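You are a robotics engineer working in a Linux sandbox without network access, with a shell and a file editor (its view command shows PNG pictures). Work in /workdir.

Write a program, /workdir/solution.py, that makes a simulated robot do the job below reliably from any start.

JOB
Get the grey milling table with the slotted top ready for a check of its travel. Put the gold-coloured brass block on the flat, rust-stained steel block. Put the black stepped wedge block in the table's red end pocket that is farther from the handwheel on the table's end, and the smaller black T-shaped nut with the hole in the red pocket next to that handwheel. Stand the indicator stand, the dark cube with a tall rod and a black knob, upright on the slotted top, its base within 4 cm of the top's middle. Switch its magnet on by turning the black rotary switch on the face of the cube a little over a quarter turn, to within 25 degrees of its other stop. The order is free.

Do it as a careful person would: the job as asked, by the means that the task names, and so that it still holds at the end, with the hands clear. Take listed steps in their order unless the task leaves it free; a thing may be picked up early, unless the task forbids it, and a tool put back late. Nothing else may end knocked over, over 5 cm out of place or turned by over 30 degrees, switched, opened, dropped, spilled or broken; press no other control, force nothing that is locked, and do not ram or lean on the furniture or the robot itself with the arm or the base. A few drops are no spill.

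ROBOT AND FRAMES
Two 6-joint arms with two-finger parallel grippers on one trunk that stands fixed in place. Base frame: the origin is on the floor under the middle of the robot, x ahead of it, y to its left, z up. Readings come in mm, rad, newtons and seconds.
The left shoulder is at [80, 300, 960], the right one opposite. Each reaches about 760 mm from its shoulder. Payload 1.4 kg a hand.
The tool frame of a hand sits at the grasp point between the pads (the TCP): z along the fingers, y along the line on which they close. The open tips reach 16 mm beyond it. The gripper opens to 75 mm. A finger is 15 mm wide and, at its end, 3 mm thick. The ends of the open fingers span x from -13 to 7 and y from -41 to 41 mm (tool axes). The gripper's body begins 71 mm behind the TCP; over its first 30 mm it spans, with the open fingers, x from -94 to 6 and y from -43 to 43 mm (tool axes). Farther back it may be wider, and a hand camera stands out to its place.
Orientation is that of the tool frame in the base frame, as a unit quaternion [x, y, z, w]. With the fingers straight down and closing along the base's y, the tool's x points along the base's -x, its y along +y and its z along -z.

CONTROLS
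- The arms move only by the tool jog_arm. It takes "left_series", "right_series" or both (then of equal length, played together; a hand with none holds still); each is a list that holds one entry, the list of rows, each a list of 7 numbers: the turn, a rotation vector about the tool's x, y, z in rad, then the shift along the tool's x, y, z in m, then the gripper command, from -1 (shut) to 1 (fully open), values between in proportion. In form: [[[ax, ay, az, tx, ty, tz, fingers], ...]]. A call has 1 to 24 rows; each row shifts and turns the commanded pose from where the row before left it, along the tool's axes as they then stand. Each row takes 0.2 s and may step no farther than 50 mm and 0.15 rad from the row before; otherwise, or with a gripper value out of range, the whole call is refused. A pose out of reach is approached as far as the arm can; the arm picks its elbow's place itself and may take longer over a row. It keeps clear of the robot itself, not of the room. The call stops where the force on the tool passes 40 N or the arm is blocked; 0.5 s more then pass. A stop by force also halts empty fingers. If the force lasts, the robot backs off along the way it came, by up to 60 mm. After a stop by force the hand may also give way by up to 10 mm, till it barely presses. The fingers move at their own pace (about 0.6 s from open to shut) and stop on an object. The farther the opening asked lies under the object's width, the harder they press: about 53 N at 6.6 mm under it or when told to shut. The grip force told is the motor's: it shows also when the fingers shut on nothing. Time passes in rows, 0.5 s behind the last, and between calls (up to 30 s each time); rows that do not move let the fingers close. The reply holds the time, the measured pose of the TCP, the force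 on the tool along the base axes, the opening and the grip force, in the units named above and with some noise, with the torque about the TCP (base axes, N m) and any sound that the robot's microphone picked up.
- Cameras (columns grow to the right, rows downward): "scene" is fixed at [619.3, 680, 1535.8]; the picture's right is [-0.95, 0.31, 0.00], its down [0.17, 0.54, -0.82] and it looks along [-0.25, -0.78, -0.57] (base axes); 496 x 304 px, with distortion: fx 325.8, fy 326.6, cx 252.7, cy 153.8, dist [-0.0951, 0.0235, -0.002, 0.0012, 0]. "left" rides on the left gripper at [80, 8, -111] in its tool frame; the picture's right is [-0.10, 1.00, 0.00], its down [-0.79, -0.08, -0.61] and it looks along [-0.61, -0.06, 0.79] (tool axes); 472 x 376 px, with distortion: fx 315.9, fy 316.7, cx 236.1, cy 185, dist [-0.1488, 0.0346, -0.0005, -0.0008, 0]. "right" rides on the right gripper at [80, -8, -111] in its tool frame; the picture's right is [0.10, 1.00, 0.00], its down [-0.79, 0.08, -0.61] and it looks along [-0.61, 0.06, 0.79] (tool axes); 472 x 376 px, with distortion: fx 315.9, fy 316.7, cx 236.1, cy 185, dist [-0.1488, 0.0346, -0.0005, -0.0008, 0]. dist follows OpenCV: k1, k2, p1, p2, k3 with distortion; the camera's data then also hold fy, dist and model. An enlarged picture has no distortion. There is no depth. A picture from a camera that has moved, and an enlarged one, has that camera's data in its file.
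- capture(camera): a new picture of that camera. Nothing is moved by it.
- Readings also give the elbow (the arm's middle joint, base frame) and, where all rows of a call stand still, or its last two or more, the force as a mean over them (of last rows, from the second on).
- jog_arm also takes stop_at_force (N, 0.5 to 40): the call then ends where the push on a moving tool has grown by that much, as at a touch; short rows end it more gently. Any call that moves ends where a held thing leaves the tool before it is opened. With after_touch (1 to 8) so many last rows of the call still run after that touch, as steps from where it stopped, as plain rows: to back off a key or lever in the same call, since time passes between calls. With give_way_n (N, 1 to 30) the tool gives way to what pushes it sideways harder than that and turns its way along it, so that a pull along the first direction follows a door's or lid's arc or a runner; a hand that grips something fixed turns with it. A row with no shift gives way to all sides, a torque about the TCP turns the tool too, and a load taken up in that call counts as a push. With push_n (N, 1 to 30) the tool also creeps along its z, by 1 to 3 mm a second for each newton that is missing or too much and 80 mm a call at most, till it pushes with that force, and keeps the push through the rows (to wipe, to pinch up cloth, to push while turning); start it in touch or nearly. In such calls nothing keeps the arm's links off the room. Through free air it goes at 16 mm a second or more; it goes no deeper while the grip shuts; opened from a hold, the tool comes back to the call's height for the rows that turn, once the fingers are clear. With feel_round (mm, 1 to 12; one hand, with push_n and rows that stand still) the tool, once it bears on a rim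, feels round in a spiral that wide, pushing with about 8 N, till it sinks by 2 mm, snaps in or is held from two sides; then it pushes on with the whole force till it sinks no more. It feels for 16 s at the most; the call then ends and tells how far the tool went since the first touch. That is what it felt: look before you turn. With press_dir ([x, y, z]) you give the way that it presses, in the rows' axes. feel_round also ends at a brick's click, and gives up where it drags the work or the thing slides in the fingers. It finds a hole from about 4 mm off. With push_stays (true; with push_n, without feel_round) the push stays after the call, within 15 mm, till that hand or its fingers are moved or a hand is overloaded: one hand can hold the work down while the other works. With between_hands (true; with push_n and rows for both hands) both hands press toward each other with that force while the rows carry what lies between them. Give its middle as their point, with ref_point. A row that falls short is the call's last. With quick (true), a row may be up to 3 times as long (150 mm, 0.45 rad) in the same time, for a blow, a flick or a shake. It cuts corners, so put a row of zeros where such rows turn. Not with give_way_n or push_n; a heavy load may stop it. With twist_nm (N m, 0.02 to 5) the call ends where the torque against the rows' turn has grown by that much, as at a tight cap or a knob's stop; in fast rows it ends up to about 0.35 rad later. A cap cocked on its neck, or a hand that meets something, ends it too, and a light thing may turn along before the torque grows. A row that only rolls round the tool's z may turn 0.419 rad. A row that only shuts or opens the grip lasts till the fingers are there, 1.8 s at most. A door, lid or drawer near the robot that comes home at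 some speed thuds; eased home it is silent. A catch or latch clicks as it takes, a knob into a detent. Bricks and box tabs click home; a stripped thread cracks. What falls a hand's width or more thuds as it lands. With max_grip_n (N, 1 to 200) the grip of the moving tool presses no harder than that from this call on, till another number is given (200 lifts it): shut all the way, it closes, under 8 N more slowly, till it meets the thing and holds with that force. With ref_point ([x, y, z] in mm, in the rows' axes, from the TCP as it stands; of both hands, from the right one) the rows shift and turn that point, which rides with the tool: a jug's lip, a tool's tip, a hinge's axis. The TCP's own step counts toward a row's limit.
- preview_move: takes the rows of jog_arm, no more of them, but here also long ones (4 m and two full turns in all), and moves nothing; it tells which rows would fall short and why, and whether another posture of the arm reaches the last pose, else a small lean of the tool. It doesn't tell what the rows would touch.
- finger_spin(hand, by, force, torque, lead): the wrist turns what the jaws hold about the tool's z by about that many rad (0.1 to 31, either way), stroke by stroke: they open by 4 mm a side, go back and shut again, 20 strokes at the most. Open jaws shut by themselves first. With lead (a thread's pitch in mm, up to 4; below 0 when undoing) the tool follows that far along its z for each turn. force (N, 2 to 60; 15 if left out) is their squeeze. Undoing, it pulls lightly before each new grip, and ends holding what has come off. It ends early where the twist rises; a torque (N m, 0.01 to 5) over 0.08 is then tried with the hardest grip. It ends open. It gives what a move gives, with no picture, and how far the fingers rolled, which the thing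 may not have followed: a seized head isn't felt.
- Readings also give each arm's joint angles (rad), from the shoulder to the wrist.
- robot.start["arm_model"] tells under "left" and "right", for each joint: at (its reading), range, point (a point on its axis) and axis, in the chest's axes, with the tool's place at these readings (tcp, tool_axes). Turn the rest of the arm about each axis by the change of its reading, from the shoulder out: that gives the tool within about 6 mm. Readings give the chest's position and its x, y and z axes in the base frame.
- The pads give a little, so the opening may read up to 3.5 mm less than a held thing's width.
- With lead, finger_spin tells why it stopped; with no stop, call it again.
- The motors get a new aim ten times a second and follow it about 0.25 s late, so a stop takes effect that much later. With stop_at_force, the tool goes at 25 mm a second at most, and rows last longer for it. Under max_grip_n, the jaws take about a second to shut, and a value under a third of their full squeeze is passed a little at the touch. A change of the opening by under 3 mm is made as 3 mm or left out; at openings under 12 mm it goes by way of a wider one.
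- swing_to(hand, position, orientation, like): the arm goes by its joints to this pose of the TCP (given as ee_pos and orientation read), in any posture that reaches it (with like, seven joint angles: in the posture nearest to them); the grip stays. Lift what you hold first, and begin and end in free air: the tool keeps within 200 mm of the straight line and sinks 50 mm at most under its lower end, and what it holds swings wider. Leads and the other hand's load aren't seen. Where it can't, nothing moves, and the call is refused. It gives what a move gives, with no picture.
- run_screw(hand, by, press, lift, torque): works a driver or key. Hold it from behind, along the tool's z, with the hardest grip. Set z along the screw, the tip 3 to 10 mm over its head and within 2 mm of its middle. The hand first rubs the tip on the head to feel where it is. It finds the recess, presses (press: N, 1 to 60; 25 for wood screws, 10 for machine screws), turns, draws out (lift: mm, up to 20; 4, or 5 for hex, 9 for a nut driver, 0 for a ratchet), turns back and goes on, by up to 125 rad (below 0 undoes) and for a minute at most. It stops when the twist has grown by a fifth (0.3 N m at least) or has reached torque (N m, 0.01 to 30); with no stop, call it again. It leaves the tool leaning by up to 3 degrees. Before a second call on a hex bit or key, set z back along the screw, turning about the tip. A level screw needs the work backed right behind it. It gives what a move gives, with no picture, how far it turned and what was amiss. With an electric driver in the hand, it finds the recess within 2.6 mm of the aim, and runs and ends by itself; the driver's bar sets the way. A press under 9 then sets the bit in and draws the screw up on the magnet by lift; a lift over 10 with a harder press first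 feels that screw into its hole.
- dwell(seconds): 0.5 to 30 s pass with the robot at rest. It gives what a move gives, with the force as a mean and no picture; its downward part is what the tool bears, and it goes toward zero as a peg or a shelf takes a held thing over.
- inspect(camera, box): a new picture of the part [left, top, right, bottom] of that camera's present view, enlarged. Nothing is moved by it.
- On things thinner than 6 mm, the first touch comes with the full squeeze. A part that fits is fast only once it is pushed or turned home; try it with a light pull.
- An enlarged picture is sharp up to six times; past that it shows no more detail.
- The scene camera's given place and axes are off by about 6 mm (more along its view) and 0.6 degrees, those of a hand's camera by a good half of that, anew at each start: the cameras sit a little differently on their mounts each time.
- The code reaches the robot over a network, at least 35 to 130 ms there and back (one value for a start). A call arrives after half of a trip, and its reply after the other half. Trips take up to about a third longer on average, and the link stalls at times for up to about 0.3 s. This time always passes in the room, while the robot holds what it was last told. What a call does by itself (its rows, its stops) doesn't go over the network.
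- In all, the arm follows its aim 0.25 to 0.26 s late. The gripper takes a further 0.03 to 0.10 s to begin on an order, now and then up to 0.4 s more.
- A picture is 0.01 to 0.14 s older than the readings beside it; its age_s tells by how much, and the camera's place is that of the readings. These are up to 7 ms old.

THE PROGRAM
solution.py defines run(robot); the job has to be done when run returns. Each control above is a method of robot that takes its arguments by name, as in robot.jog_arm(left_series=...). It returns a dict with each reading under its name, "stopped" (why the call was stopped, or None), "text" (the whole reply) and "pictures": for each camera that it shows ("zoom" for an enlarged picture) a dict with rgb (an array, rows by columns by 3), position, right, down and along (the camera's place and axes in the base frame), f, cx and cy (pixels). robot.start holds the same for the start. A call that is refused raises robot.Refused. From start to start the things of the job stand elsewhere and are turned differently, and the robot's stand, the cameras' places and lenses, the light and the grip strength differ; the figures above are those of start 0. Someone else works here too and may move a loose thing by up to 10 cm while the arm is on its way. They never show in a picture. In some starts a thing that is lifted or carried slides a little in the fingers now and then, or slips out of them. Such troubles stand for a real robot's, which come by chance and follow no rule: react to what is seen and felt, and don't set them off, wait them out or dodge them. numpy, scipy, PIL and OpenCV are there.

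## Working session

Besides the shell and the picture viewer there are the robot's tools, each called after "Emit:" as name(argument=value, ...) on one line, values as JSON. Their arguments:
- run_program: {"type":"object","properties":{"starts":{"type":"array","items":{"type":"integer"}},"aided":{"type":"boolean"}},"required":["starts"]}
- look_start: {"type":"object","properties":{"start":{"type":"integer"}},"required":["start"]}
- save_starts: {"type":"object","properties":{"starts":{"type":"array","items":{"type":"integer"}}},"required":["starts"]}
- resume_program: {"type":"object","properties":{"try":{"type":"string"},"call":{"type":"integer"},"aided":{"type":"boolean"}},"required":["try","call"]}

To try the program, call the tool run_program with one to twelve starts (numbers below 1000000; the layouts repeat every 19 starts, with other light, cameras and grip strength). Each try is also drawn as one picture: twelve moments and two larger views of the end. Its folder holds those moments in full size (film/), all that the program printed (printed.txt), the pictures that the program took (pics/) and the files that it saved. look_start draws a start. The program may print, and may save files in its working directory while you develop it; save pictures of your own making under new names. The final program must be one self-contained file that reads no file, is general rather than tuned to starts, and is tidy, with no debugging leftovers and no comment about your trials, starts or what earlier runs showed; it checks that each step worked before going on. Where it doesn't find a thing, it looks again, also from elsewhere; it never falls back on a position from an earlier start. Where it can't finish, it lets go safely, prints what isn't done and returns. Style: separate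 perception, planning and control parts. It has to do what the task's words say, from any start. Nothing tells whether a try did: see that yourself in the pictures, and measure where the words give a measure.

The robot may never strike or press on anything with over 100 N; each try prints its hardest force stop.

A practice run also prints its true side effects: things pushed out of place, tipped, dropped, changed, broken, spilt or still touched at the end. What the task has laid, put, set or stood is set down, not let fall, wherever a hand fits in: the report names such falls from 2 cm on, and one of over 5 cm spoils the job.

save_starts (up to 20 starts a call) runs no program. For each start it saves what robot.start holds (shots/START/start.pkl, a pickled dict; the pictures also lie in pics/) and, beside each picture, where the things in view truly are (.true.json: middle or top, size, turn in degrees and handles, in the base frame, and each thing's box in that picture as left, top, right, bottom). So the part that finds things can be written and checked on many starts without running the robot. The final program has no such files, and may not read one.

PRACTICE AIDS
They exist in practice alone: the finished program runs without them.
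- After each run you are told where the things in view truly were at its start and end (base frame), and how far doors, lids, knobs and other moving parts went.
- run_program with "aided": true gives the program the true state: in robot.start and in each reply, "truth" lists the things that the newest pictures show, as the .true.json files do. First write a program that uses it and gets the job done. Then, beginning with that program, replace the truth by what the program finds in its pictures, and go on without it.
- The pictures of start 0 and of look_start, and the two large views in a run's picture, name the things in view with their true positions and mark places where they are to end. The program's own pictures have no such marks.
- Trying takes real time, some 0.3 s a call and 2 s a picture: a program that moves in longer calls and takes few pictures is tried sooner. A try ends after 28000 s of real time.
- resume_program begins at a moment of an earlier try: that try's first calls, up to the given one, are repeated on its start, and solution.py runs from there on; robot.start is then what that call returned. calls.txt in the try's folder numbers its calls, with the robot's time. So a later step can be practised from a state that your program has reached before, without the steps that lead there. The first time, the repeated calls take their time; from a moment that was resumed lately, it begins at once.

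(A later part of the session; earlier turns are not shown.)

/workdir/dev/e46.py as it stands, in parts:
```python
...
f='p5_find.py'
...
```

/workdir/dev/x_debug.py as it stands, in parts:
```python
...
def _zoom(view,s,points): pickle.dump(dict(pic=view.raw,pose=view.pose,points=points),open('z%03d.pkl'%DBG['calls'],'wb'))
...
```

Emit:
run_program(starts=[576,577,580,582])

```text
start 576: the program ran to its end; ended at 402 s after 200 calls; force stops 0; side effects: none; picture: runs/042_start576/film.png
truly, at the start (base frame, mm): brass block middle [470.0, 15.0, 990.0], turned -75.0 degrees; steel block middle [452.0, 308.0, 890.0], turned 118.0 degrees; step block middle [504.0, -39.0, 992.0], turned -49.0 degrees; left red pocket top [529.0, 119.0, 961.0], turned -90.0 degrees; T-slot nut middle [563.0, -184.0, 984.0], turned -88.0 degrees; right red pocket top [529.0, -269.0, 961.0], turned -90.0 degrees; magnetic indicator stand middle [541.0, 196.0, 992.0], turned -61.0 degrees; slotted table top top [529.0, -78.0, 977.0], turned -90.0 degrees; right wing screw middle [428.0, -116.0, 946.0], turned to 0.0 degrees (shut 0.0, open 180.0); end handwheel middle [528.0, -353.0, 954.0], turned to 0.5 degrees (shut 0.0, open 360.0); front handwheel middle [361.0, -64.0, 911.0], turned to -2.8 degrees (shut 0.0, open 360.0); front handwheel grip middle [318.0, -34.0, 898.0], turned to -0.9 degrees (shut 0.0, open 360.0); stand arm middle [551.0, 206.0, 985.0], turned to -0.0 degrees (shut 0.0, open 360.0); stand clamp middle [541.0, 196.0, 1012.0], slid to -0.0 (shut -10.0, open 75.0); left wing screw middle [428.0, -26.0, 946.0], turned to 0.0 degrees (shut 0.0, open 180.0); cross slide table middle [507.0, -70.0, 905.0], turned -90.0 degrees
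truly, at the end (base frame, mm): brass block middle [451.0, 310.0, 912.0], turned -152.0 degrees; steel block middle [452.0, 308.0, 890.0], turned 118.0 degrees; step block middle [529.0, 118.0, 976.0], turned -1.0 degrees; left red pocket top [529.0, 119.0, 961.0], turned -90.0 degrees; T-slot nut middle [532.0, -272.0, 968.0], turned 0.0 degrees; right red pocket top [529.0, -269.0, 961.0], turned -90.0 degrees; magnetic indicator stand middle [532.0, -83.0, 1090.0], turned -122.0 degrees; slotted table top top [529.0, -78.0, 977.0], turned -90.0 degrees; magnet switch middle [501.0, -64.0, 1003.0], turned to 99.8 degrees (shut 0.0, open 100.0); end handwheel middle [528.0, -353.0, 954.0], turned to 0.6 degrees (shut 0.0, open 360.0); right wing screw middle [428.0, -116.0, 946.0], turned to 0.0 degrees (shut 0.0, open 180.0)
truly, parts that move: right wing screw turns from 0 (shut) to 180 (open) degrees: 0 at the start, 0 to 0 on the way, 0 at the end; end handwheel turns from 0 (shut) to 360 (open) degrees: 0.5 at the start, 0.5 to 0.6 on the way, 0.6 at the end; front handwheel turns from 0 (shut) to 360 (open) degrees: -2.8 at the start, -2.9 to -2.8 on the way, -2.9 at the end; front handwheel grip turns from 0 (shut) to 360 (open) degrees: -0.9 at the start, -0.9 to -0.9 on the way, -0.9 at the end; stand arm turns from 0 (shut) to 360 (open) degrees: -0 at the start, -0 to -0 on the way, 0 at the end; stand clamp slides from -10 (shut) to 75 (open) mm: -0 at the start, -0.2 to -0 on the way, -0.2 at the end; left wing screw turns from 0 (shut) to 180 (open) degrees: 0 at the start, 0 to 0 on the way, 0 at the end; slotted table slides from -95 (shut) to 115 (open) mm: -0 at the start, -0 to -0 on the way, -0 at the end
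Looking anew: the T-nut is not where it was.

start 577: the program ran to its end; ended at 403 s after 195 calls; force stops 0; side effects: none; picture: runs/042_start577/film.png
truly, at the start (base frame, mm): brass block middle [550.0, -30.0, 990.0], turned -90.0 degrees; steel block middle [480.0, 170.0, 890.0], turned -90.0 degrees; step block middle [550.0, -130.0, 992.0], turned -88.0 degrees; left red pocket top [579.0, 70.0, 961.0], turned -90.0 degrees; T-slot nut middle [550.0, -220.0, 984.0], turned -90.0 degrees; right red pocket top [578.0, -318.0, 961.0], turned -90.0 degrees; magnetic indicator stand middle [600.0, 230.0, 992.0], turned -90.0 degrees; slotted table top top [579.0, -128.0, 977.0], turned -90.0 degrees; magnet switch middle [564.0, 229.0, 906.0], turned to 0.0 degrees (shut 0.0, open 100.0); front handwheel middle [411.0, -114.0, 911.0], turned to -1.4 degrees (shut 0.0, open 360.0); front handwheel grip middle [368.0, -84.0, 898.0], turned to -0.3 degrees (shut 0.0, open 360.0); right wing screw middle [477.0, -166.0, 946.0], turned to 0.0 degrees (shut 0.0, open 180.0); stand arm middle [613.0, 234.0, 985.0], turned to -0.0 degrees (shut 0.0, open 360.0); stand clamp middle [600.0, 230.0, 1012.0], slid to -0.0 (shut -10.0, open 75.0); clamp knob middle [602.0, 201.0, 1012.0], turned to 180.0 degrees (shut 0.0, open 180.0); left wing screw middle [477.0, -75.0, 946.0], turned to 0.0 degrees (shut 0.0, open 180.0)
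truly, at the end (base frame, mm): brass block middle [480.0, 173.0, 912.0], turned -165.0 degrees; steel block middle [480.0, 170.0, 890.0], turned -90.0 degrees; step block middle [527.0, 70.0, 976.0], turned -20.0 degrees; left red pocket top [579.0, 70.0, 961.0], turned -90.0 degrees; T-slot nut middle [580.0, -321.0, 968.0], turned 0.0 degrees; right red pocket top [579.0, -318.0, 961.0], turned -90.0 degrees; magnetic indicator stand middle [556.0, -113.0, 1090.0], turned -132.0 degrees; slotted table top top [579.0, -128.0, 977.0], turned -90.0 degrees; magnet switch middle [530.0, -89.0, 1003.0], turned to 99.7 degrees (shut 0.0, open 100.0); end handwheel middle [578.0, -403.0, 954.0], turned to 0.5 degrees (shut 0.0, open 360.0); end handwheel grip middle [596.0, -447.0, 927.0], turned to -0.0 degrees (shut 0.0, open 360.0); right wing screw middle [477.0, -166.0, 946.0], turned to 0.0 degrees (shut 0.0, open 180.0); front handwheel middle [411.0, -114.0, 911.0], turned to -1.6 degrees (shut 0.0, open 360.0)
truly, parts that move: magnet switch turns from 0 (shut) to 100 (open) degrees: 0 at the start, 0 to 99.7 on the way, 99.7 at the end; front handwheel turns from 0 (shut) to 360 (open) degrees: -1.4 at the start, -1.6 to -1.4 on the way, -1.6 at the end; front handwheel grip turns from 0 (shut) to 360 (open) degrees: -0.3 at the start, -0.3 to -0.3 on the way, -0.3 at the end; right wing screw turns from 0 (shut) to 180 (open) degrees: 0 at the start, 0 to 0 on the way, 0 at the end; stand arm turns from 0 (shut) to 360 (open) degrees: -0 at the start, -0 to -0 on the way, -0 at the end; stand clamp slides from -10 (shut) to 75 (open) mm: -0 at the start, -0.3 to -0 on the way, -0.3 at the end; clamp knob turns from 0 (shut) to 180 (open) degrees: 180 at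 the start, 180 to 180 on the way, 180 at the end; left wing screw turns from 0 (shut) to 180 (open) degrees: 0 at the start, 0 to 0 on the way, 0 at the end

start 580: the program ran to its end; ended at 525 s after 240 calls; force stops 0; side effects: none; picture: runs/042_start580/film.png
truly, at the start (base frame, mm): brass block middle [606.0, 83.0, 990.0], turned -104.0 degrees; steel block middle [461.0, 205.0, 890.0], turned -5.0 degrees; step block middle [602.0, -63.0, 992.0], turned -71.0 degrees; left red pocket top [579.0, 119.0, 961.0], turned -90.0 degrees; T-slot nut middle [603.0, -170.0, 984.0], turned -79.0 degrees; right red pocket top [579.0, -269.0, 961.0], turned -90.0 degrees; magnetic indicator stand middle [642.0, 342.0, 992.0], turned -105.0 degrees; slotted table top top [579.0, -78.0, 977.0], turned -90.0 degrees; magnet switch middle [607.0, 351.0, 906.0], turned to 0.0 degrees (shut 0.0, open 100.0); front handwheel middle [411.0, -64.0, 911.0], turned to -2.6 degrees (shut 0.0, open 360.0); clamp knob middle [636.0, 314.0, 1012.0], turned to 180.0 degrees (shut 0.0, open 180.0); front handwheel grip middle [368.0, -34.0, 898.0], turned to -1.0 degrees (shut 0.0, open 360.0); stand clamp middle [642.0, 342.0, 1012.0], slid to -0.0 (shut -10.0, open 75.0); stand arm middle [656.0, 342.0, 985.0], turned to -0.0 degrees (shut 0.0, open 360.0); end handwheel middle [579.0, -353.0, 954.0], turned to 0.4 degrees (shut 0.0, open 360.0); left wing screw middle [478.0, -26.0, 946.0], turned to 0.0 degrees (shut 0.0, open 180.0)
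truly, at the end (base frame, mm): brass block middle [464.0, 207.0, 912.0], turned -79.0 degrees; steel block middle [461.0, 205.0, 890.0], turned -5.0 degrees; step block middle [530.0, 118.0, 976.0], turned -81.0 degrees; left red pocket top [579.0, 119.0, 961.0], turned -90.0 degrees; T-slot nut middle [579.0, -270.0, 968.0], turned -179.0 degrees; right red pocket top [579.0, -269.0, 961.0], turned -90.0 degrees; magnetic indicator stand middle [579.0, -87.0, 1090.0], turned -132.0 degrees; slotted table top top [579.0, -78.0, 977.0], turned -90.0 degrees; magnet switch middle [552.0, -63.0, 1003.0], turned to 99.9 degrees (shut 0.0, open 100.0); end handwheel middle [579.0, -353.0, 954.0], turned to 0.5 degrees (shut 0.0, open 360.0); end handwheel grip middle [597.0, -397.0, 927.0], turned to 0.3 degrees (shut 0.0, open 360.0)
truly, parts that move: magnet switch turns from 0 (shut) to 100 (open) degrees: 0 at the start, 0 to 99.9 on the way, 99.9 at the end; front handwheel turns from 0 (shut) to 360 (open) degrees: -2.6 at the start, -2.7 to -2.6 on the way, -2.7 at the end; clamp knob turns from 0 (shut) to 180 (open) degrees: 180 at the start, 180 to 180 on the way, 180 at the end; front handwheel grip turns from 0 (shut) to 360 (open) degrees: -1 at the start, -1 to -1 on the way, -1 at the end; stand clamp slides from -10 (shut) to 75 (open) mm: -0 at the start, -0.3 to -0 on the way, -0.3 at the end; stand arm turns from 0 (shut) to 360 (open) degrees: -0 at the start, -0 to 0.1 on the way, 0.1 at the end; end handwheel turns from 0 (shut) to 360 (open) degrees: 0.4 at the start, 0.4 to 0.5 on the way, 0.5 at the end; left wing screw turns from 0 (shut) to 180 (open) degrees: 0 at the start, 0 to 0 on the way, 0 at the end

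start 582: the program ran to its end; ended at 420 s after 193 calls; force stops 0; side effects: none; picture: runs/042_start582/film.png
truly, at the start (base frame, mm): brass block middle [550.0, -130.0, 990.0], turned -90.0 degrees; steel block middle [480.0, 70.0, 890.0], turned -90.0 degrees; step block middle [550.0, -230.0, 992.0], turned -88.0 degrees; left red pocket top [579.0, -30.0, 961.0], turned -90.0 degrees; T-slot nut middle [550.0, -320.0, 984.0], turned -90.0 degrees; right red pocket top [578.0, -418.0, 961.0], turned -90.0 degrees; magnetic indicator stand middle [600.0, 130.0, 992.0], turned -90.0 degrees; slotted table top top [579.0, -228.0, 977.0], turned -90.0 degrees; magnet switch middle [564.0, 129.0, 906.0], turned to 0.0 degrees (shut 0.0, open 100.0); front handwheel grip middle [368.0, -184.0, 898.0], turned to -0.3 degrees (shut 0.0, open 360.0); front handwheel middle [411.0, -214.0, 911.0], turned to -1.4 degrees (shut 0.0, open 360.0); right wing screw middle [477.0, -266.0, 946.0], turned to 0.0 degrees (shut 0.0, open 180.0); left wing screw middle [477.0, -175.0, 946.0], turned to 0.0 degrees (shut 0.0, open 180.0); cross slide table middle [557.0, -220.0, 905.0], turned -90.0 degrees; saddle middle [578.0, -220.0, 931.0], slid to -0.0 (shut -25.0, open 75.0); stand arm middle [613.0, 134.0, 985.0], turned to -0.0 degrees (shut 0.0, open 360.0)
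truly, at the end (base frame, mm): brass block middle [479.0, 71.0, 912.0], turned -31.0 degrees; steel block middle [480.0, 70.0, 890.0], turned -90.0 degrees; step block middle [530.0, -30.0, 976.0], turned -20.0 degrees; left red pocket top [579.0, -30.0, 961.0], turned -90.0 degrees; T-slot nut middle [581.0, -422.0, 968.0], turned -1.0 degrees; right red pocket top [579.0, -418.0, 961.0], turned -90.0 degrees; magnetic indicator stand middle [579.0, -227.0, 1090.0], turned -100.0 degrees; slotted table top top [579.0, -228.0, 977.0], turned -90.0 degrees; magnet switch middle [544.0, -221.0, 1003.0], turned to 99.7 degrees (shut 0.0, open 100.0); end handwheel middle [578.0, -503.0, 954.0], turned to 0.5 degrees (shut 0.0, open 360.0); right wing screw middle [477.0, -266.0, 946.0], turned to 0.0 degrees (shut 0.0, open 180.0); clamp knob middle [577.0, -256.0, 1109.0], turned to 180.0 degrees (shut 0.0, open 180.0); end handwheel grip middle [596.0, -547.0, 927.0], turned to -0.0 degrees (shut 0.0, open 360.0); stand clamp middle [579.0, -227.0, 1109.0], slid to -0.5 (shut -10.0, open 75.0); stand arm middle [593.0, -226.0, 1081.0], turned to -0.0 degrees (shut 0.0, open 360.0); slotted table middle [579.0, -237.0, 960.0], slid to -0.0 (shut -95.0, open 115.0)
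truly, parts that move: magnet switch turns from 0 (shut) to 100 (open) degrees: 0 at the start, 0 to 99.7 on the way, 99.7 at the end; front handwheel grip turns from 0 (shut) to 360 (open) degrees: -0.3 at the start, -0.3 to -0.3 on the way, -0.3 at the end; front handwheel turns from 0 (shut) to 360 (open) degrees: -1.4 at the start, -1.6 to -1.4 on the way, -1.6 at the end; right wing screw turns from 0 (shut) to 180 (open) degrees: 0 at the start, 0 to 0 on the way, 0 at the end; left wing screw turns from 0 (shut) to 180 (open) degrees: 0 at the start, 0 to 0 on the way, 0 at the end; saddle slides from -25 (shut) to 75 (open) mm: -0 at the start, -0 to -0 on the way, -0 at the end; stand arm turns from 0 (shut) to 360 (open) degrees: -0 at the start, -0 to -0 on the way, -0 at the end; slotted table slides from -95 (shut) to 115 (open) mm: -0 at the start, -0 to -0 on the way, -0 at the end
```

```bash
cd /workdir; cmp solution.py dev/old/solution_c9a.py && cmp solution.py runs/042_start582/solution.py && echo same; ls runs | tail -5
```

```text
same
041_start584
042_start576
042_start577
042_start580
042_start582
```

Emit:
run_program(starts=[583,585,588])

```text
start 583: the program ran to its end; ended at 684 s after 182 calls; force stops 0; side effects: none; picture: runs/043_start583/film.png
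truly, at the start (base frame, mm): brass block middle [508.0, 73.0, 990.0], turned -25.0 degrees; steel block middle [364.0, 251.0, 890.0], turned 49.0 degrees; step block middle [499.0, -76.0, 992.0], turned 95.0 degrees; left red pocket top [478.0, 120.0, 961.0], turned -90.0 degrees; T-slot nut middle [503.0, -229.0, 984.0], turned -18.0 degrees; right red pocket top [479.0, -268.0, 961.0], turned -90.0 degrees; magnetic indicator stand middle [542.0, 376.0, 992.0], turned -111.0 degrees; slotted table top top [479.0, -78.0, 977.0], turned -90.0 degrees; magnet switch middle [508.0, 388.0, 906.0], turned to 0.0 degrees (shut 0.0, open 100.0); end handwheel middle [479.0, -353.0, 954.0], turned to 0.5 degrees (shut 0.0, open 360.0); side wing screw middle [477.0, 79.0, 920.0], turned to 0.0 degrees (shut 0.0, open 180.0); right wing screw middle [378.0, -116.0, 946.0], turned to 0.0 degrees (shut 0.0, open 180.0); left wing screw middle [378.0, -26.0, 946.0], turned to 0.0 degrees (shut 0.0, open 180.0); clamp knob middle [534.0, 348.0, 1012.0], turned to 180.0 degrees (shut 0.0, open 180.0); stand clamp middle [542.0, 376.0, 1012.0], slid to -0.0 (shut -10.0, open 75.0); stand arm middle [556.0, 375.0, 985.0], turned to -0.0 degrees (shut 0.0, open 360.0)
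truly, at the end (base frame, mm): brass block middle [366.0, 252.0, 912.0], turned -27.0 degrees; steel block middle [364.0, 251.0, 890.0], turned 49.0 degrees; step block middle [429.0, 118.0, 976.0], turned 170.0 degrees; left red pocket top [478.0, 120.0, 961.0], turned -90.0 degrees; T-slot nut middle [479.0, -272.0, 968.0], turned 0.0 degrees; right red pocket top [479.0, -268.0, 961.0], turned -90.0 degrees; magnetic indicator stand middle [481.0, -79.0, 1090.0], turned -129.0 degrees; slotted table top top [479.0, -78.0, 977.0], turned -90.0 degrees; magnet switch middle [453.0, -56.0, 1003.0], turned to 99.8 degrees (shut 0.0, open 100.0); end handwheel middle [479.0, -353.0, 954.0], turned to 0.7 degrees (shut 0.0, open 360.0); clamp knob middle [464.0, -103.0, 1108.0], turned to 180.0 degrees (shut 0.0, open 180.0); right wing screw middle [378.0, -116.0, 946.0], turned to 0.0 degrees (shut 0.0, open 180.0); stand arm middle [493.0, -84.0, 1081.0], turned to 0.0 degrees (shut 0.0, open 360.0); end handwheel grip middle [496.0, -397.0, 927.0], turned to 0.3 degrees (shut 0.0, open 360.0); stand clamp middle [481.0, -79.0, 1108.0], slid to -0.7 (shut -10.0, open 75.0); slotted table middle [479.0, -87.0, 960.0], slid to -0.0 (shut -95.0, open 115.0)
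truly, parts that move: magnet switch turns from 0 (shut) to 100 (open) degrees: 0 at the start, 0 to 99.8 on the way, 99.8 at the end; end handwheel turns from 0 (shut) to 360 (open) degrees: 0.5 at the start, 0.5 to 0.7 on the way, 0.7 at the end; side wing screw turns from 0 (shut) to 180 (open) degrees: 0 at the start, 0 to 0 on the way, 0 at the end; right wing screw turns from 0 (shut) to 180 (open) degrees: 0 at the start, 0 to 0 on the way, 0 at the end; left wing screw turns from 0 (shut) to 180 (open) degrees: 0 at the start, 0 to 0 on the way, 0 at the end; clamp knob turns from 0 (shut) to 180 (open) degrees: 180 at the start, 180 to 180 on the way, 180 at the end; stand clamp slides from -10 (shut) to 75 (open) mm: -0 at the start, -0.7 to -0 on the way, -0.7 at the end; stand arm turns from 0 (shut) to 360 (open) degrees: -0 at the start, -0 to -0 on the way, 0 at the end

start 585: the program ran to its end; ended at 488 s after 152 calls; force stops 0; side effects: none; picture: runs/043_start585/film.png
truly, at the start (base frame, mm): brass block middle [503.0, 52.0, 990.0], turned 96.0 degrees; steel block middle [485.0, 272.0, 890.0], turned 166.0 degrees; step block middle [555.0, -69.0, 992.0], turned 62.0 degrees; left red pocket top [529.0, 120.0, 961.0], turned -90.0 degrees; T-slot nut middle [547.0, -231.0, 984.0], turned 161.0 degrees; right red pocket top [529.0, -268.0, 961.0], turned -90.0 degrees; magnetic indicator stand middle [591.0, 382.0, 992.0], turned -43.0 degrees; slotted table top top [529.0, -78.0, 977.0], turned -90.0 degrees; magnet switch middle [567.0, 355.0, 906.0], turned to 0.0 degrees (shut 0.0, open 100.0); end handwheel middle [529.0, -353.0, 954.0], turned to 0.4 degrees (shut 0.0, open 360.0); front handwheel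 middle [361.0, -64.0, 911.0], turned to -1.8 degrees (shut 0.0, open 360.0); end handwheel grip middle [546.0, -397.0, 927.0], turned to -0.0 degrees (shut 0.0, open 360.0); front handwheel grip middle [318.0, -34.0, 898.0], turned to -0.4 degrees (shut 0.0, open 360.0); cross slide table middle [507.0, -70.0, 905.0], turned -90.0 degrees; slotted table middle [529.0, -87.0, 960.0], slid to -0.0 (shut -95.0, open 115.0); stand arm middle [597.0, 394.0, 985.0], turned to -0.0 degrees (shut 0.0, open 360.0)
truly, at the end (base frame, mm): brass block middle [484.0, 273.0, 912.0], turned 62.0 degrees; steel block middle [485.0, 272.0, 890.0], turned 166.0 degrees; step block middle [531.0, 119.0, 976.0], turned 10.0 degrees; left red pocket top [529.0, 120.0, 961.0], turned -90.0 degrees; T-slot nut middle [530.0, -272.0, 968.0], turned 180.0 degrees; right red pocket top [529.0, -268.0, 961.0], turned -90.0 degrees; magnetic indicator stand middle [517.0, -60.0, 1090.0], turned -130.0 degrees; slotted table top top [529.0, -78.0, 977.0], turned -90.0 degrees; magnet switch middle [489.0, -37.0, 1003.0], turned to 99.8 degrees (shut 0.0, open 100.0); end handwheel middle [529.0, -353.0, 954.0], turned to 0.5 degrees (shut 0.0, open 360.0); end handwheel grip middle [546.0, -397.0, 927.0], turned to -0.0 degrees (shut 0.0, open 360.0); right wing screw middle [428.0, -116.0, 946.0], turned to 0.0 degrees (shut 0.0, open 180.0)
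truly, parts that move: magnet switch turns from 0 (shut) to 100 (open) degrees: 0 at the start, 0 to 99.8 on the way, 99.8 at the end; end handwheel turns from 0 (shut) to 360 (open) degrees: 0.4 at the start, 0.4 to 0.5 on the way, 0.5 at the end; front handwheel turns from 0 (shut) to 360 (open) degrees: -1.8 at the start, -1.9 to -1.8 on the way, -1.9 at the end; end handwheel grip turns from 0 (shut) to 360 (open) degrees: -0 at the start, -0 to -0 on the way, -0 at the end; front handwheel grip turns from 0 (shut) to 360 (open) degrees: -0.4 at the start, -0.4 to -0.4 on the way, -0.4 at the end; slotted table slides from -95 (shut) to 115 (open) mm: -0 at the start, -0 to -0 on the way, -0 at the end; stand arm turns from 0 (shut) to 360 (open) degrees: -0 at the start, -0 to -0 on the way, -0 at the end; saddle slides from -25 (shut) to 75 (open) mm: -0 at the start, -0 to -0 on the way, -0 at the end

start 588: the program ran to its end; ended at 772 s after 228 calls; force stops 0; side effects: none; picture: runs/043_start588/film.png
truly, at the start (base frame, mm): brass block middle [550.0, -80.0, 990.0], turned -90.0 degrees; steel block middle [480.0, 120.0, 890.0], turned -90.0 degrees; step block middle [550.0, -180.0, 992.0], turned -88.0 degrees; left red pocket top [579.0, 20.0, 961.0], turned -90.0 degrees; T-slot nut middle [550.0, -270.0, 984.0], turned -90.0 degrees; right red pocket top [578.0, -368.0, 961.0], turned -90.0 degrees; magnetic indicator stand middle [600.0, 180.0, 992.0], turned -90.0 degrees; slotted table top top [579.0, -178.0, 977.0], turned -90.0 degrees; magnet switch middle [564.0, 179.0, 906.0], turned to 0.0 degrees (shut 0.0, open 100.0); front handwheel middle [411.0, -164.0, 911.0], turned to -1.4 degrees (shut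 0.0, open 360.0); front handwheel grip middle [368.0, -134.0, 898.0], turned to -0.3 degrees (shut 0.0, open 360.0); right wing screw middle [477.0, -216.0, 946.0], turned to 0.0 degrees (shut 0.0, open 180.0); left wing screw middle [477.0, -125.0, 946.0], turned to 0.0 degrees (shut 0.0, open 180.0); stand arm middle [613.0, 184.0, 985.0], turned to -0.0 degrees (shut 0.0, open 360.0); stand clamp middle [600.0, 180.0, 1012.0], slid to -0.0 (shut -10.0, open 75.0); clamp knob middle [602.0, 151.0, 1012.0], turned to 180.0 degrees (shut 0.0, open 180.0)
truly, at the end (base frame, mm): brass block middle [479.0, 121.0, 912.0], turned -45.0 degrees; steel block middle [480.0, 120.0, 890.0], turned -90.0 degrees; step block middle [530.0, 18.0, 976.0], turned -20.0 degrees; left red pocket top [579.0, 20.0, 961.0], turned -90.0 degrees; T-slot nut middle [581.0, -371.0, 968.0], turned -180.0 degrees; right red pocket top [578.0, -368.0, 961.0], turned -90.0 degrees; magnetic indicator stand middle [580.0, -176.0, 1090.0], turned -89.0 degrees; slotted table top top [579.0, -178.0, 977.0], turned -90.0 degrees; magnet switch middle [544.0, -177.0, 1003.0], turned to 99.7 degrees (shut 0.0, open 100.0); end handwheel middle [578.0, -453.0, 954.0], turned to 0.6 degrees (shut 0.0, open 360.0); right wing screw middle [477.0, -216.0, 946.0], turned to 0.0 degrees (shut 0.0, open 180.0); clamp knob middle [583.0, -205.0, 1108.0], turned to 180.0 degrees (shut 0.0, open 180.0); end handwheel grip middle [596.0, -497.0, 927.0], turned to -0.0 degrees (shut 0.0, open 360.0); stand clamp middle [580.0, -176.0, 1108.0], slid to -0.7 (shut -10.0, open 75.0); slotted table middle [579.0, -187.0, 960.0], slid to -0.0 (shut -95.0, open 115.0); stand arm middle [593.0, -172.0, 1081.0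], turned to 0.0 degrees (shut 0.0, open 360.0)
truly, parts that move: magnet switch turns from 0 (shut) to 100 (open) degrees: 0 at the start, 0 to 99.7 on the way, 99.7 at the end; front handwheel turns from 0 (shut) to 360 (open) degrees: -1.4 at the start, -1.8 to -1.4 on the way, -1.8 at the end; front handwheel grip turns from 0 (shut) to 360 (open) degrees: -0.3 at the start, -0.3 to -0.3 on the way, -0.3 at the end; right wing screw turns from 0 (shut) to 180 (open) degrees: 0 at the start, 0 to 0 on the way, 0 at the end; left wing screw turns from 0 (shut) to 180 (open) degrees: 0 at the start, 0 to 0 on the way, 0 at the end; stand arm turns from 0 (shut) to 360 (open) degrees: -0 at the start, -0 to 0.1 on the way, 0 at the end; stand clamp slides from -10 (shut) to 75 (open) mm: -0 at the start, -0.7 to -0 on the way, -0.7 at the end; clamp knob turns from 0 (shut) to 180 (open) degrees: 180 at the start, 180 to 180 on the way, 180 at the end
```

```bash
cd /workdir && cmp solution.py dev/old/solution_c9a.py && echo same && wc -l solution.py && python -m py_compile solution.py && echo compiles && grep -nE "open\(|pickle|np\.load|imread|imwrite|truth" solution.py | head; ls runs | tail -22; for d in runs/04[0-3]_start*; do echo "== $d"; cat $d/printed.txt | cut -c1-200 | head -20; done
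```

```text
same
2466 solution.py
compiles
037_start13
038_start13
039_start13
040_start572
040_start573
040_start578
040_start581
040_start586
040_start587
041_start570
041_start571
041_start574
041_start575
041_start579
041_start584
042_start576
042_start577
042_start580
042_start582
043_start583
043_start585
043_start588
== runs/040_start572
== runs/040_start573
== runs/040_start578
Looking anew: a move of the left hand failed (stopped in row 5 (left hand): the held thing left the tool; the commanded pose is now the measured one).
== runs/040_start581
Looking anew: the wedge block is not where it was.
== runs/040_start586
== runs/040_start587
== runs/041_start570
== runs/041_start571
== runs/041_start574
== runs/041_start575
== runs/041_start579
== runs/041_start584
Looking anew: the indicator stand cannot be carried there in one move.
== runs/042_start576
Looking anew: the T-nut is not where it was.
== runs/042_start577
== runs/042_start580
== runs/042_start582
== runs/043_start583
== runs/043_start585
== runs/043_start588
```

View /workdir/runs/043_start588/film.png

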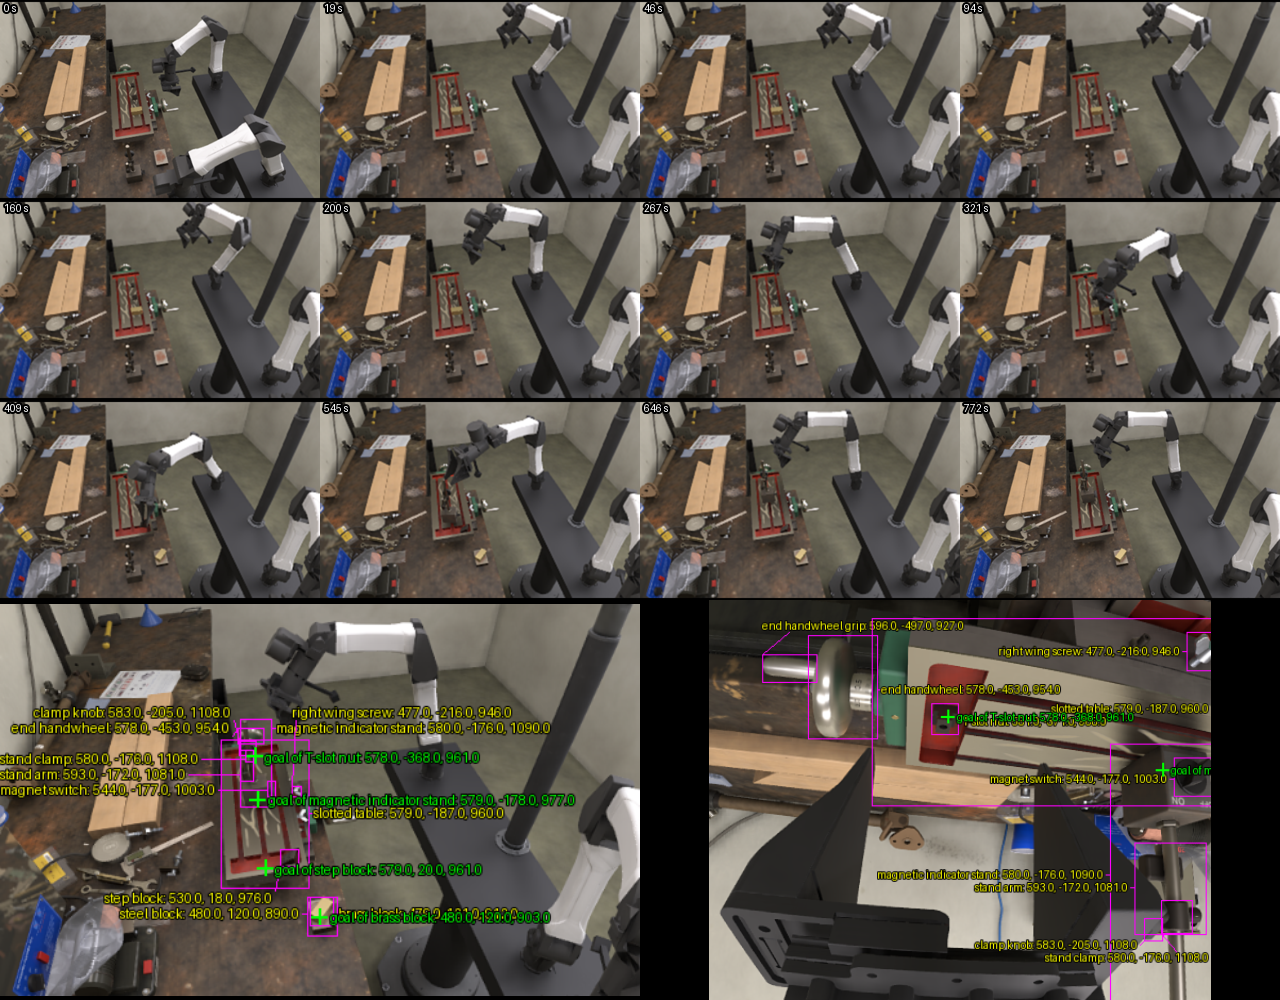

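```bash
cd /workdir && grep -nE "POCKET|WEDGE" solution.py | head -50; ls runs/043_start588 runs/043_start588/film; ls runs/043_start588/pics | tail -20; cat runs/040_start578/calls.txt | cut -c1-160 | grep -n -i -B6 -A3 "left the tool" | head -40
```

```text
207:FAR_POCKET, NEAR_POCKET = (171.0, 213.0), (-213.0, -179.0)
208:POCKET_HALF, POCKET_DEPTH = 75.0, 16.0
217:    near, far = NEAR_POCKET[1], FAR_POCKET[0]
221:    lands = np.r_[-POCKET_HALF, grid(SLOTS, (-SLOT_HALF, SLOT_HALF)).sum(1), POCKET_HALF].reshape(-1, 2)
222:    for inner, outer, way in ((near, NEAR_POCKET[0], -1), (far, FAR_POCKET[1], 1)):
225:        rims.add_edge((7 - POCKET_HALF, outer, 0), (POCKET_HALF - 7, outer, 0), Z, -way * Y)
227:            rims.add_edge((side * POCKET_HALF, inner, 0), (side * POCKET_HALF, outer - 7 * way, 0), Z, -side * X)
235:TABLE_BOXES = [((-85, -225, -35), (85, 225, -POCKET_DEPTH)),
236:               ((-85, NEAR_POCKET[1], -35), (85, FAR_POCKET[0], 0)),
237:               ((-85, FAR_POCKET[1], -35), (85, 225, 0)), ((-85, -225, -35), (85, NEAR_POCKET[0], 0)),
238:               ((-85, -225, -35), (-POCKET_HALF, 225, 0)), ((POCKET_HALF, -225, -35), (85, 225, 0))]
269:WEDGE_SHAPE, NUT_SHAPE = wedge_shape(), nut_shape()
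408:    wedge = Thing("wedge block", WEDGE_SHAPE, blackness, 2 * np.pi, "dark", weight=1.1,
694:    pockets = (np.abs(x) < POCKET_HALF) & (np.abs(y) > FAR_POCKET[0] + 4) & (np.abs(y) < FAR_POCKET[1])
695:    slots = (np.abs(x[..., None] - SLOTS).min(-1) < SLOT_HALF) & (np.abs(y) < FAR_POCKET[1])
830:    return -POCKET_DEPTH < lowest[0, 2] < -1 and hollow.any(1).all()
950:        return abs(self.level(foot) + POCKET_DEPTH) < 7
954:        levels = np.array([0, -POCKET_DEPTH, -TABLE_HEIGHT, STEEL_HEIGHT - TABLE_HEIGHT, STEEL_HEIGHT])
968:        pockets = [self.area(0, np.mean(pocket), -POCKET_DEPTH, 65, 12) for pocket in (FAR_POCKET, NEAR_POCKET)]
1811:POCKET_LIFT = POCKET_DEPTH + 20
1815:    return Site(thing.foot, lift=POCKET_LIFT if scene.sunken(thing.foot) else Site.lift)
1820:    return abs(x) < POCKET_HALF - 5 and pocket[0] + 6 < y < pocket[1] - 6 and scene.sunken(thing.foot)
1826:        foot = level_pose(x, np.mean(pocket), -POCKET_DEPTH, (yaw + aslant) * DEG)
1829:            sites.append(Site(scene.table @ foot, abs(x) / 80 + 12 / slack, POCKET_LIFT))
2346:                 lambda: in_pocket(scene, nut, NEAR_POCKET), lambda: pocket_sites(scene, nut, NEAR_POCKET)),
2350:                 lambda: in_pocket(scene, wedge, FAR_POCKET), lambda: pocket_sites(scene, wedge, FAR_POCKET)),
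runs/043_start588:
calls.txt
film
film.png
pics
printed.txt
solution.py

runs/043_start588/film:
00_0s.png
01_19s.png
02_46s.png
03_94s.png
04_160s.png
05_200s.png
06_267s.png
07_321s.png
08_409s.png
09_545s.png
10_646s.png
11_772s.png
253_zoom.json
253_zoom.png
254_zoom.json
254_zoom.png
255_zoom.json
255_zoom.png
256_zoom.json
256_zoom.png
258_zoom.json
258_zoom.png
259_zoom.json
259_zoom.png
260_zoom.json
260_zoom.png
261_zoom.json
261_zoom.png
262_zoom.json
262_zoom.png
266_right.json
266_right.png
```

```bash
cd /workdir && sed -n 245,269p solution.py; python - <<'E'
from PIL import Image
import glob
fs=sorted(glob.glob('runs/043_start588/pics/*_zoom.png'))[-9:]
ims=[Image.open(f).convert('RGB') for f in fs]
print([(f.split('/')[-1],i.size) for f,i in zip(fs,ims)])
W,H=496,304
s=Image.new('RGB',(W*3,H*3))
for k,i in enumerate(ims):
    i=i.copy(); i.thumbnail((W,H)); s.paste(i,((k%3)*W,(k//3)*H))
s.save('/tmp/end588.png')
E
tail -40 runs/043_start588/calls.txt | cut -c1-140; head -5 runs/040_start578/calls.txt | cut -c1-200
```

```text
# Each loose thing has its frame in the middle of its underside.
BRASS_SHAPE = Shape().add_box((-12.5, -25, 0), (12.5, 25, 25))
STEEL_HEIGHT = 20.0
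STEEL_SHAPE = Shape().add_box((-35, -25, 0), (35, 25, STEEL_HEIGHT))


def wedge_shape():
    """Six steps that rise toward -x."""
    shape, outline = Shape(), [(-16, 0)]
    for step in range(6):
        x = 16 - 5 * step
        outline += [(x, 5 * step), (x, 5 * step + 5)]
        shape.add_solid(box_corners((-16, -12.5, 5 * step), (x, 12.5, 5 * step + 5)))
    return shape.add_prism([*outline, (-16, 30)], -12.5, 12.5, SIDEWAYS, solid=False)


def nut_shape():
    half = [(9, 0), (9, 7), (5.8, 7), (5.8, 14)]
    shape = Shape().add_prism([*half, *[(-y, z) for y, z in half[::-1]]], -11, 11, LENGTHWAYS, solid=False)
    shape.add_solid(box_corners((-11, -9, 0), (11, 9, 7)))
    return shape.add_solid(box_corners((-11, -5.8, 7), (11, 5.8, 14)))


WEDGE_SHAPE, NUT_SHAPE = wedge_shape(), nut_shape()
[('253_zoom.png', (496, 305)), ('254_zoom.png', (496, 305)), ('255_zoom.png', (496, 305)), ('256_zoom.png', (496, 305)), ('258_zoom.png', (496, 305)), ('259_zoom.png', (496, 305)), ('260_zoom.png', (496, 305)), ('261_zoom.png', (496, 305)), ('262_zoom.png', (496, 305))]
189 646.1 s jog_arm
190 647.2 s dwell
191 647.2 s capture
192 657.1 s jog_arm
193 658.1 s dwell
194 658.2 s capture
195 664.4 s jog_arm
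196 665.4 s dwell
197 665.5 s capture
198 674.7 s jog_arm
199 675.6 s jog_arm
200 677.6 s jog_arm
201 678.6 s jog_arm
202 680.4 s jog_arm
203 682.2 s jog_arm
204 684.0 s jog_arm
205 685.8 s jog_arm
206 686.8 s jog_arm
207 688.4 s jog_arm
208 689.4 s jog_arm
209 690.4 s dwell
210 690.5 s capture
211 704.2 s jog_arm
212 705.0 s jog_arm
213 705.0 s inspect
214 707.4 s inspect
215 708.3 s inspect
216 709.1 s inspect
217 710.4 s inspect
218 711.1 s inspect
219 712.0 s inspect
220 717.1 s inspect
221 722.5 s inspect
222 727.0 s inspect
223 728.4 s inspect
224 729.5 s inspect
225 759.5 s inspect
226 770.4 s jog_arm
227 771.5 s dwell
228 771.5 s capture
1 5.4 s jog_arm
2 6.4 s jog_arm
3 11.8 s jog_arm
4 11.9 s capture
5 16.1 s inspect
```

View /tmp/end588.png

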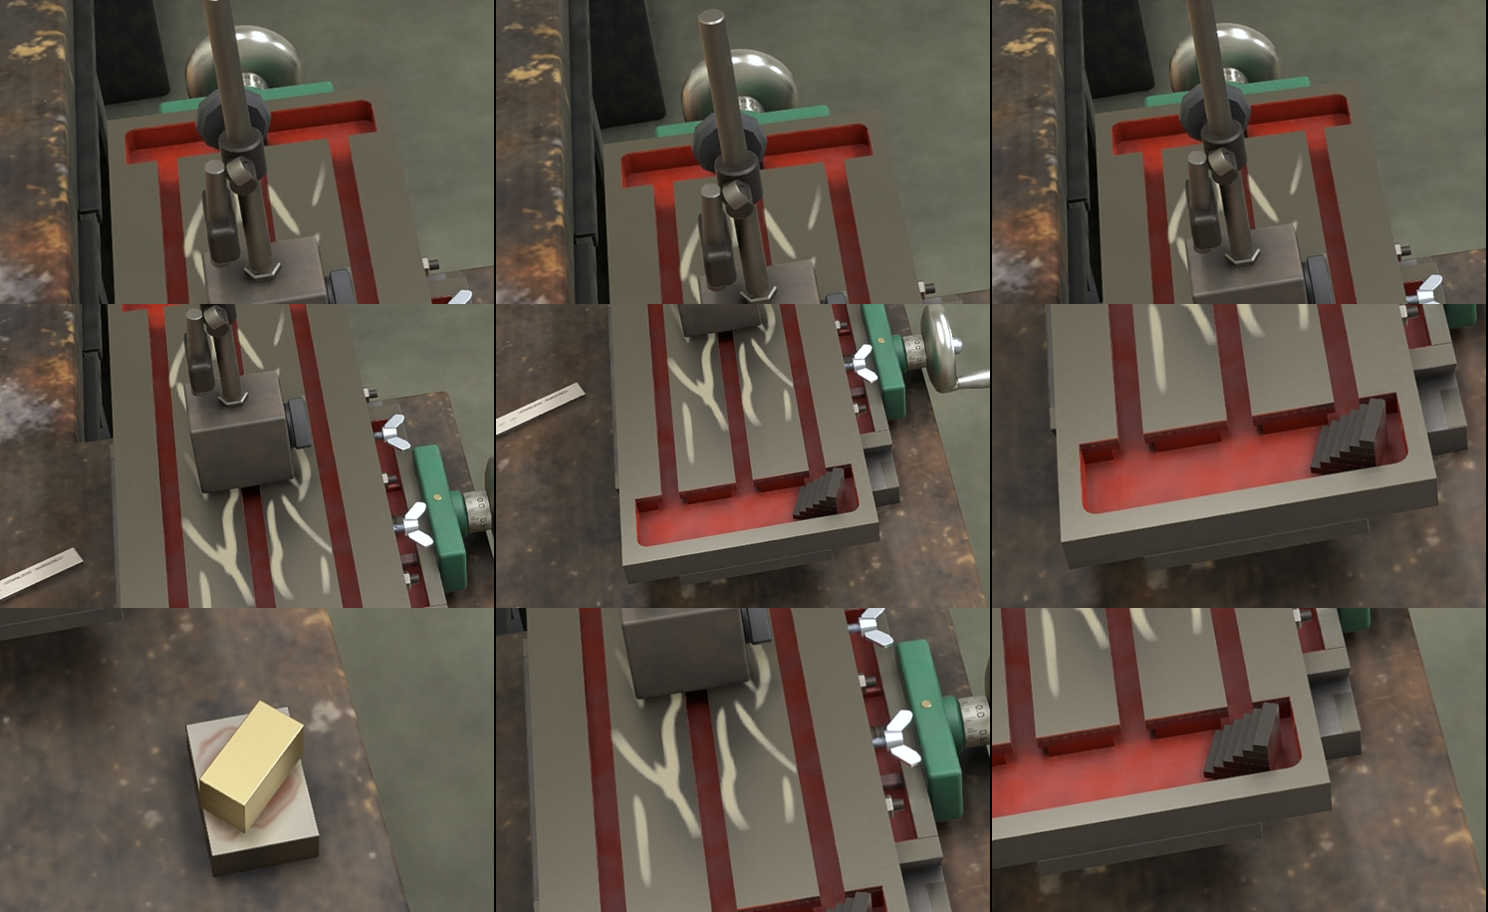

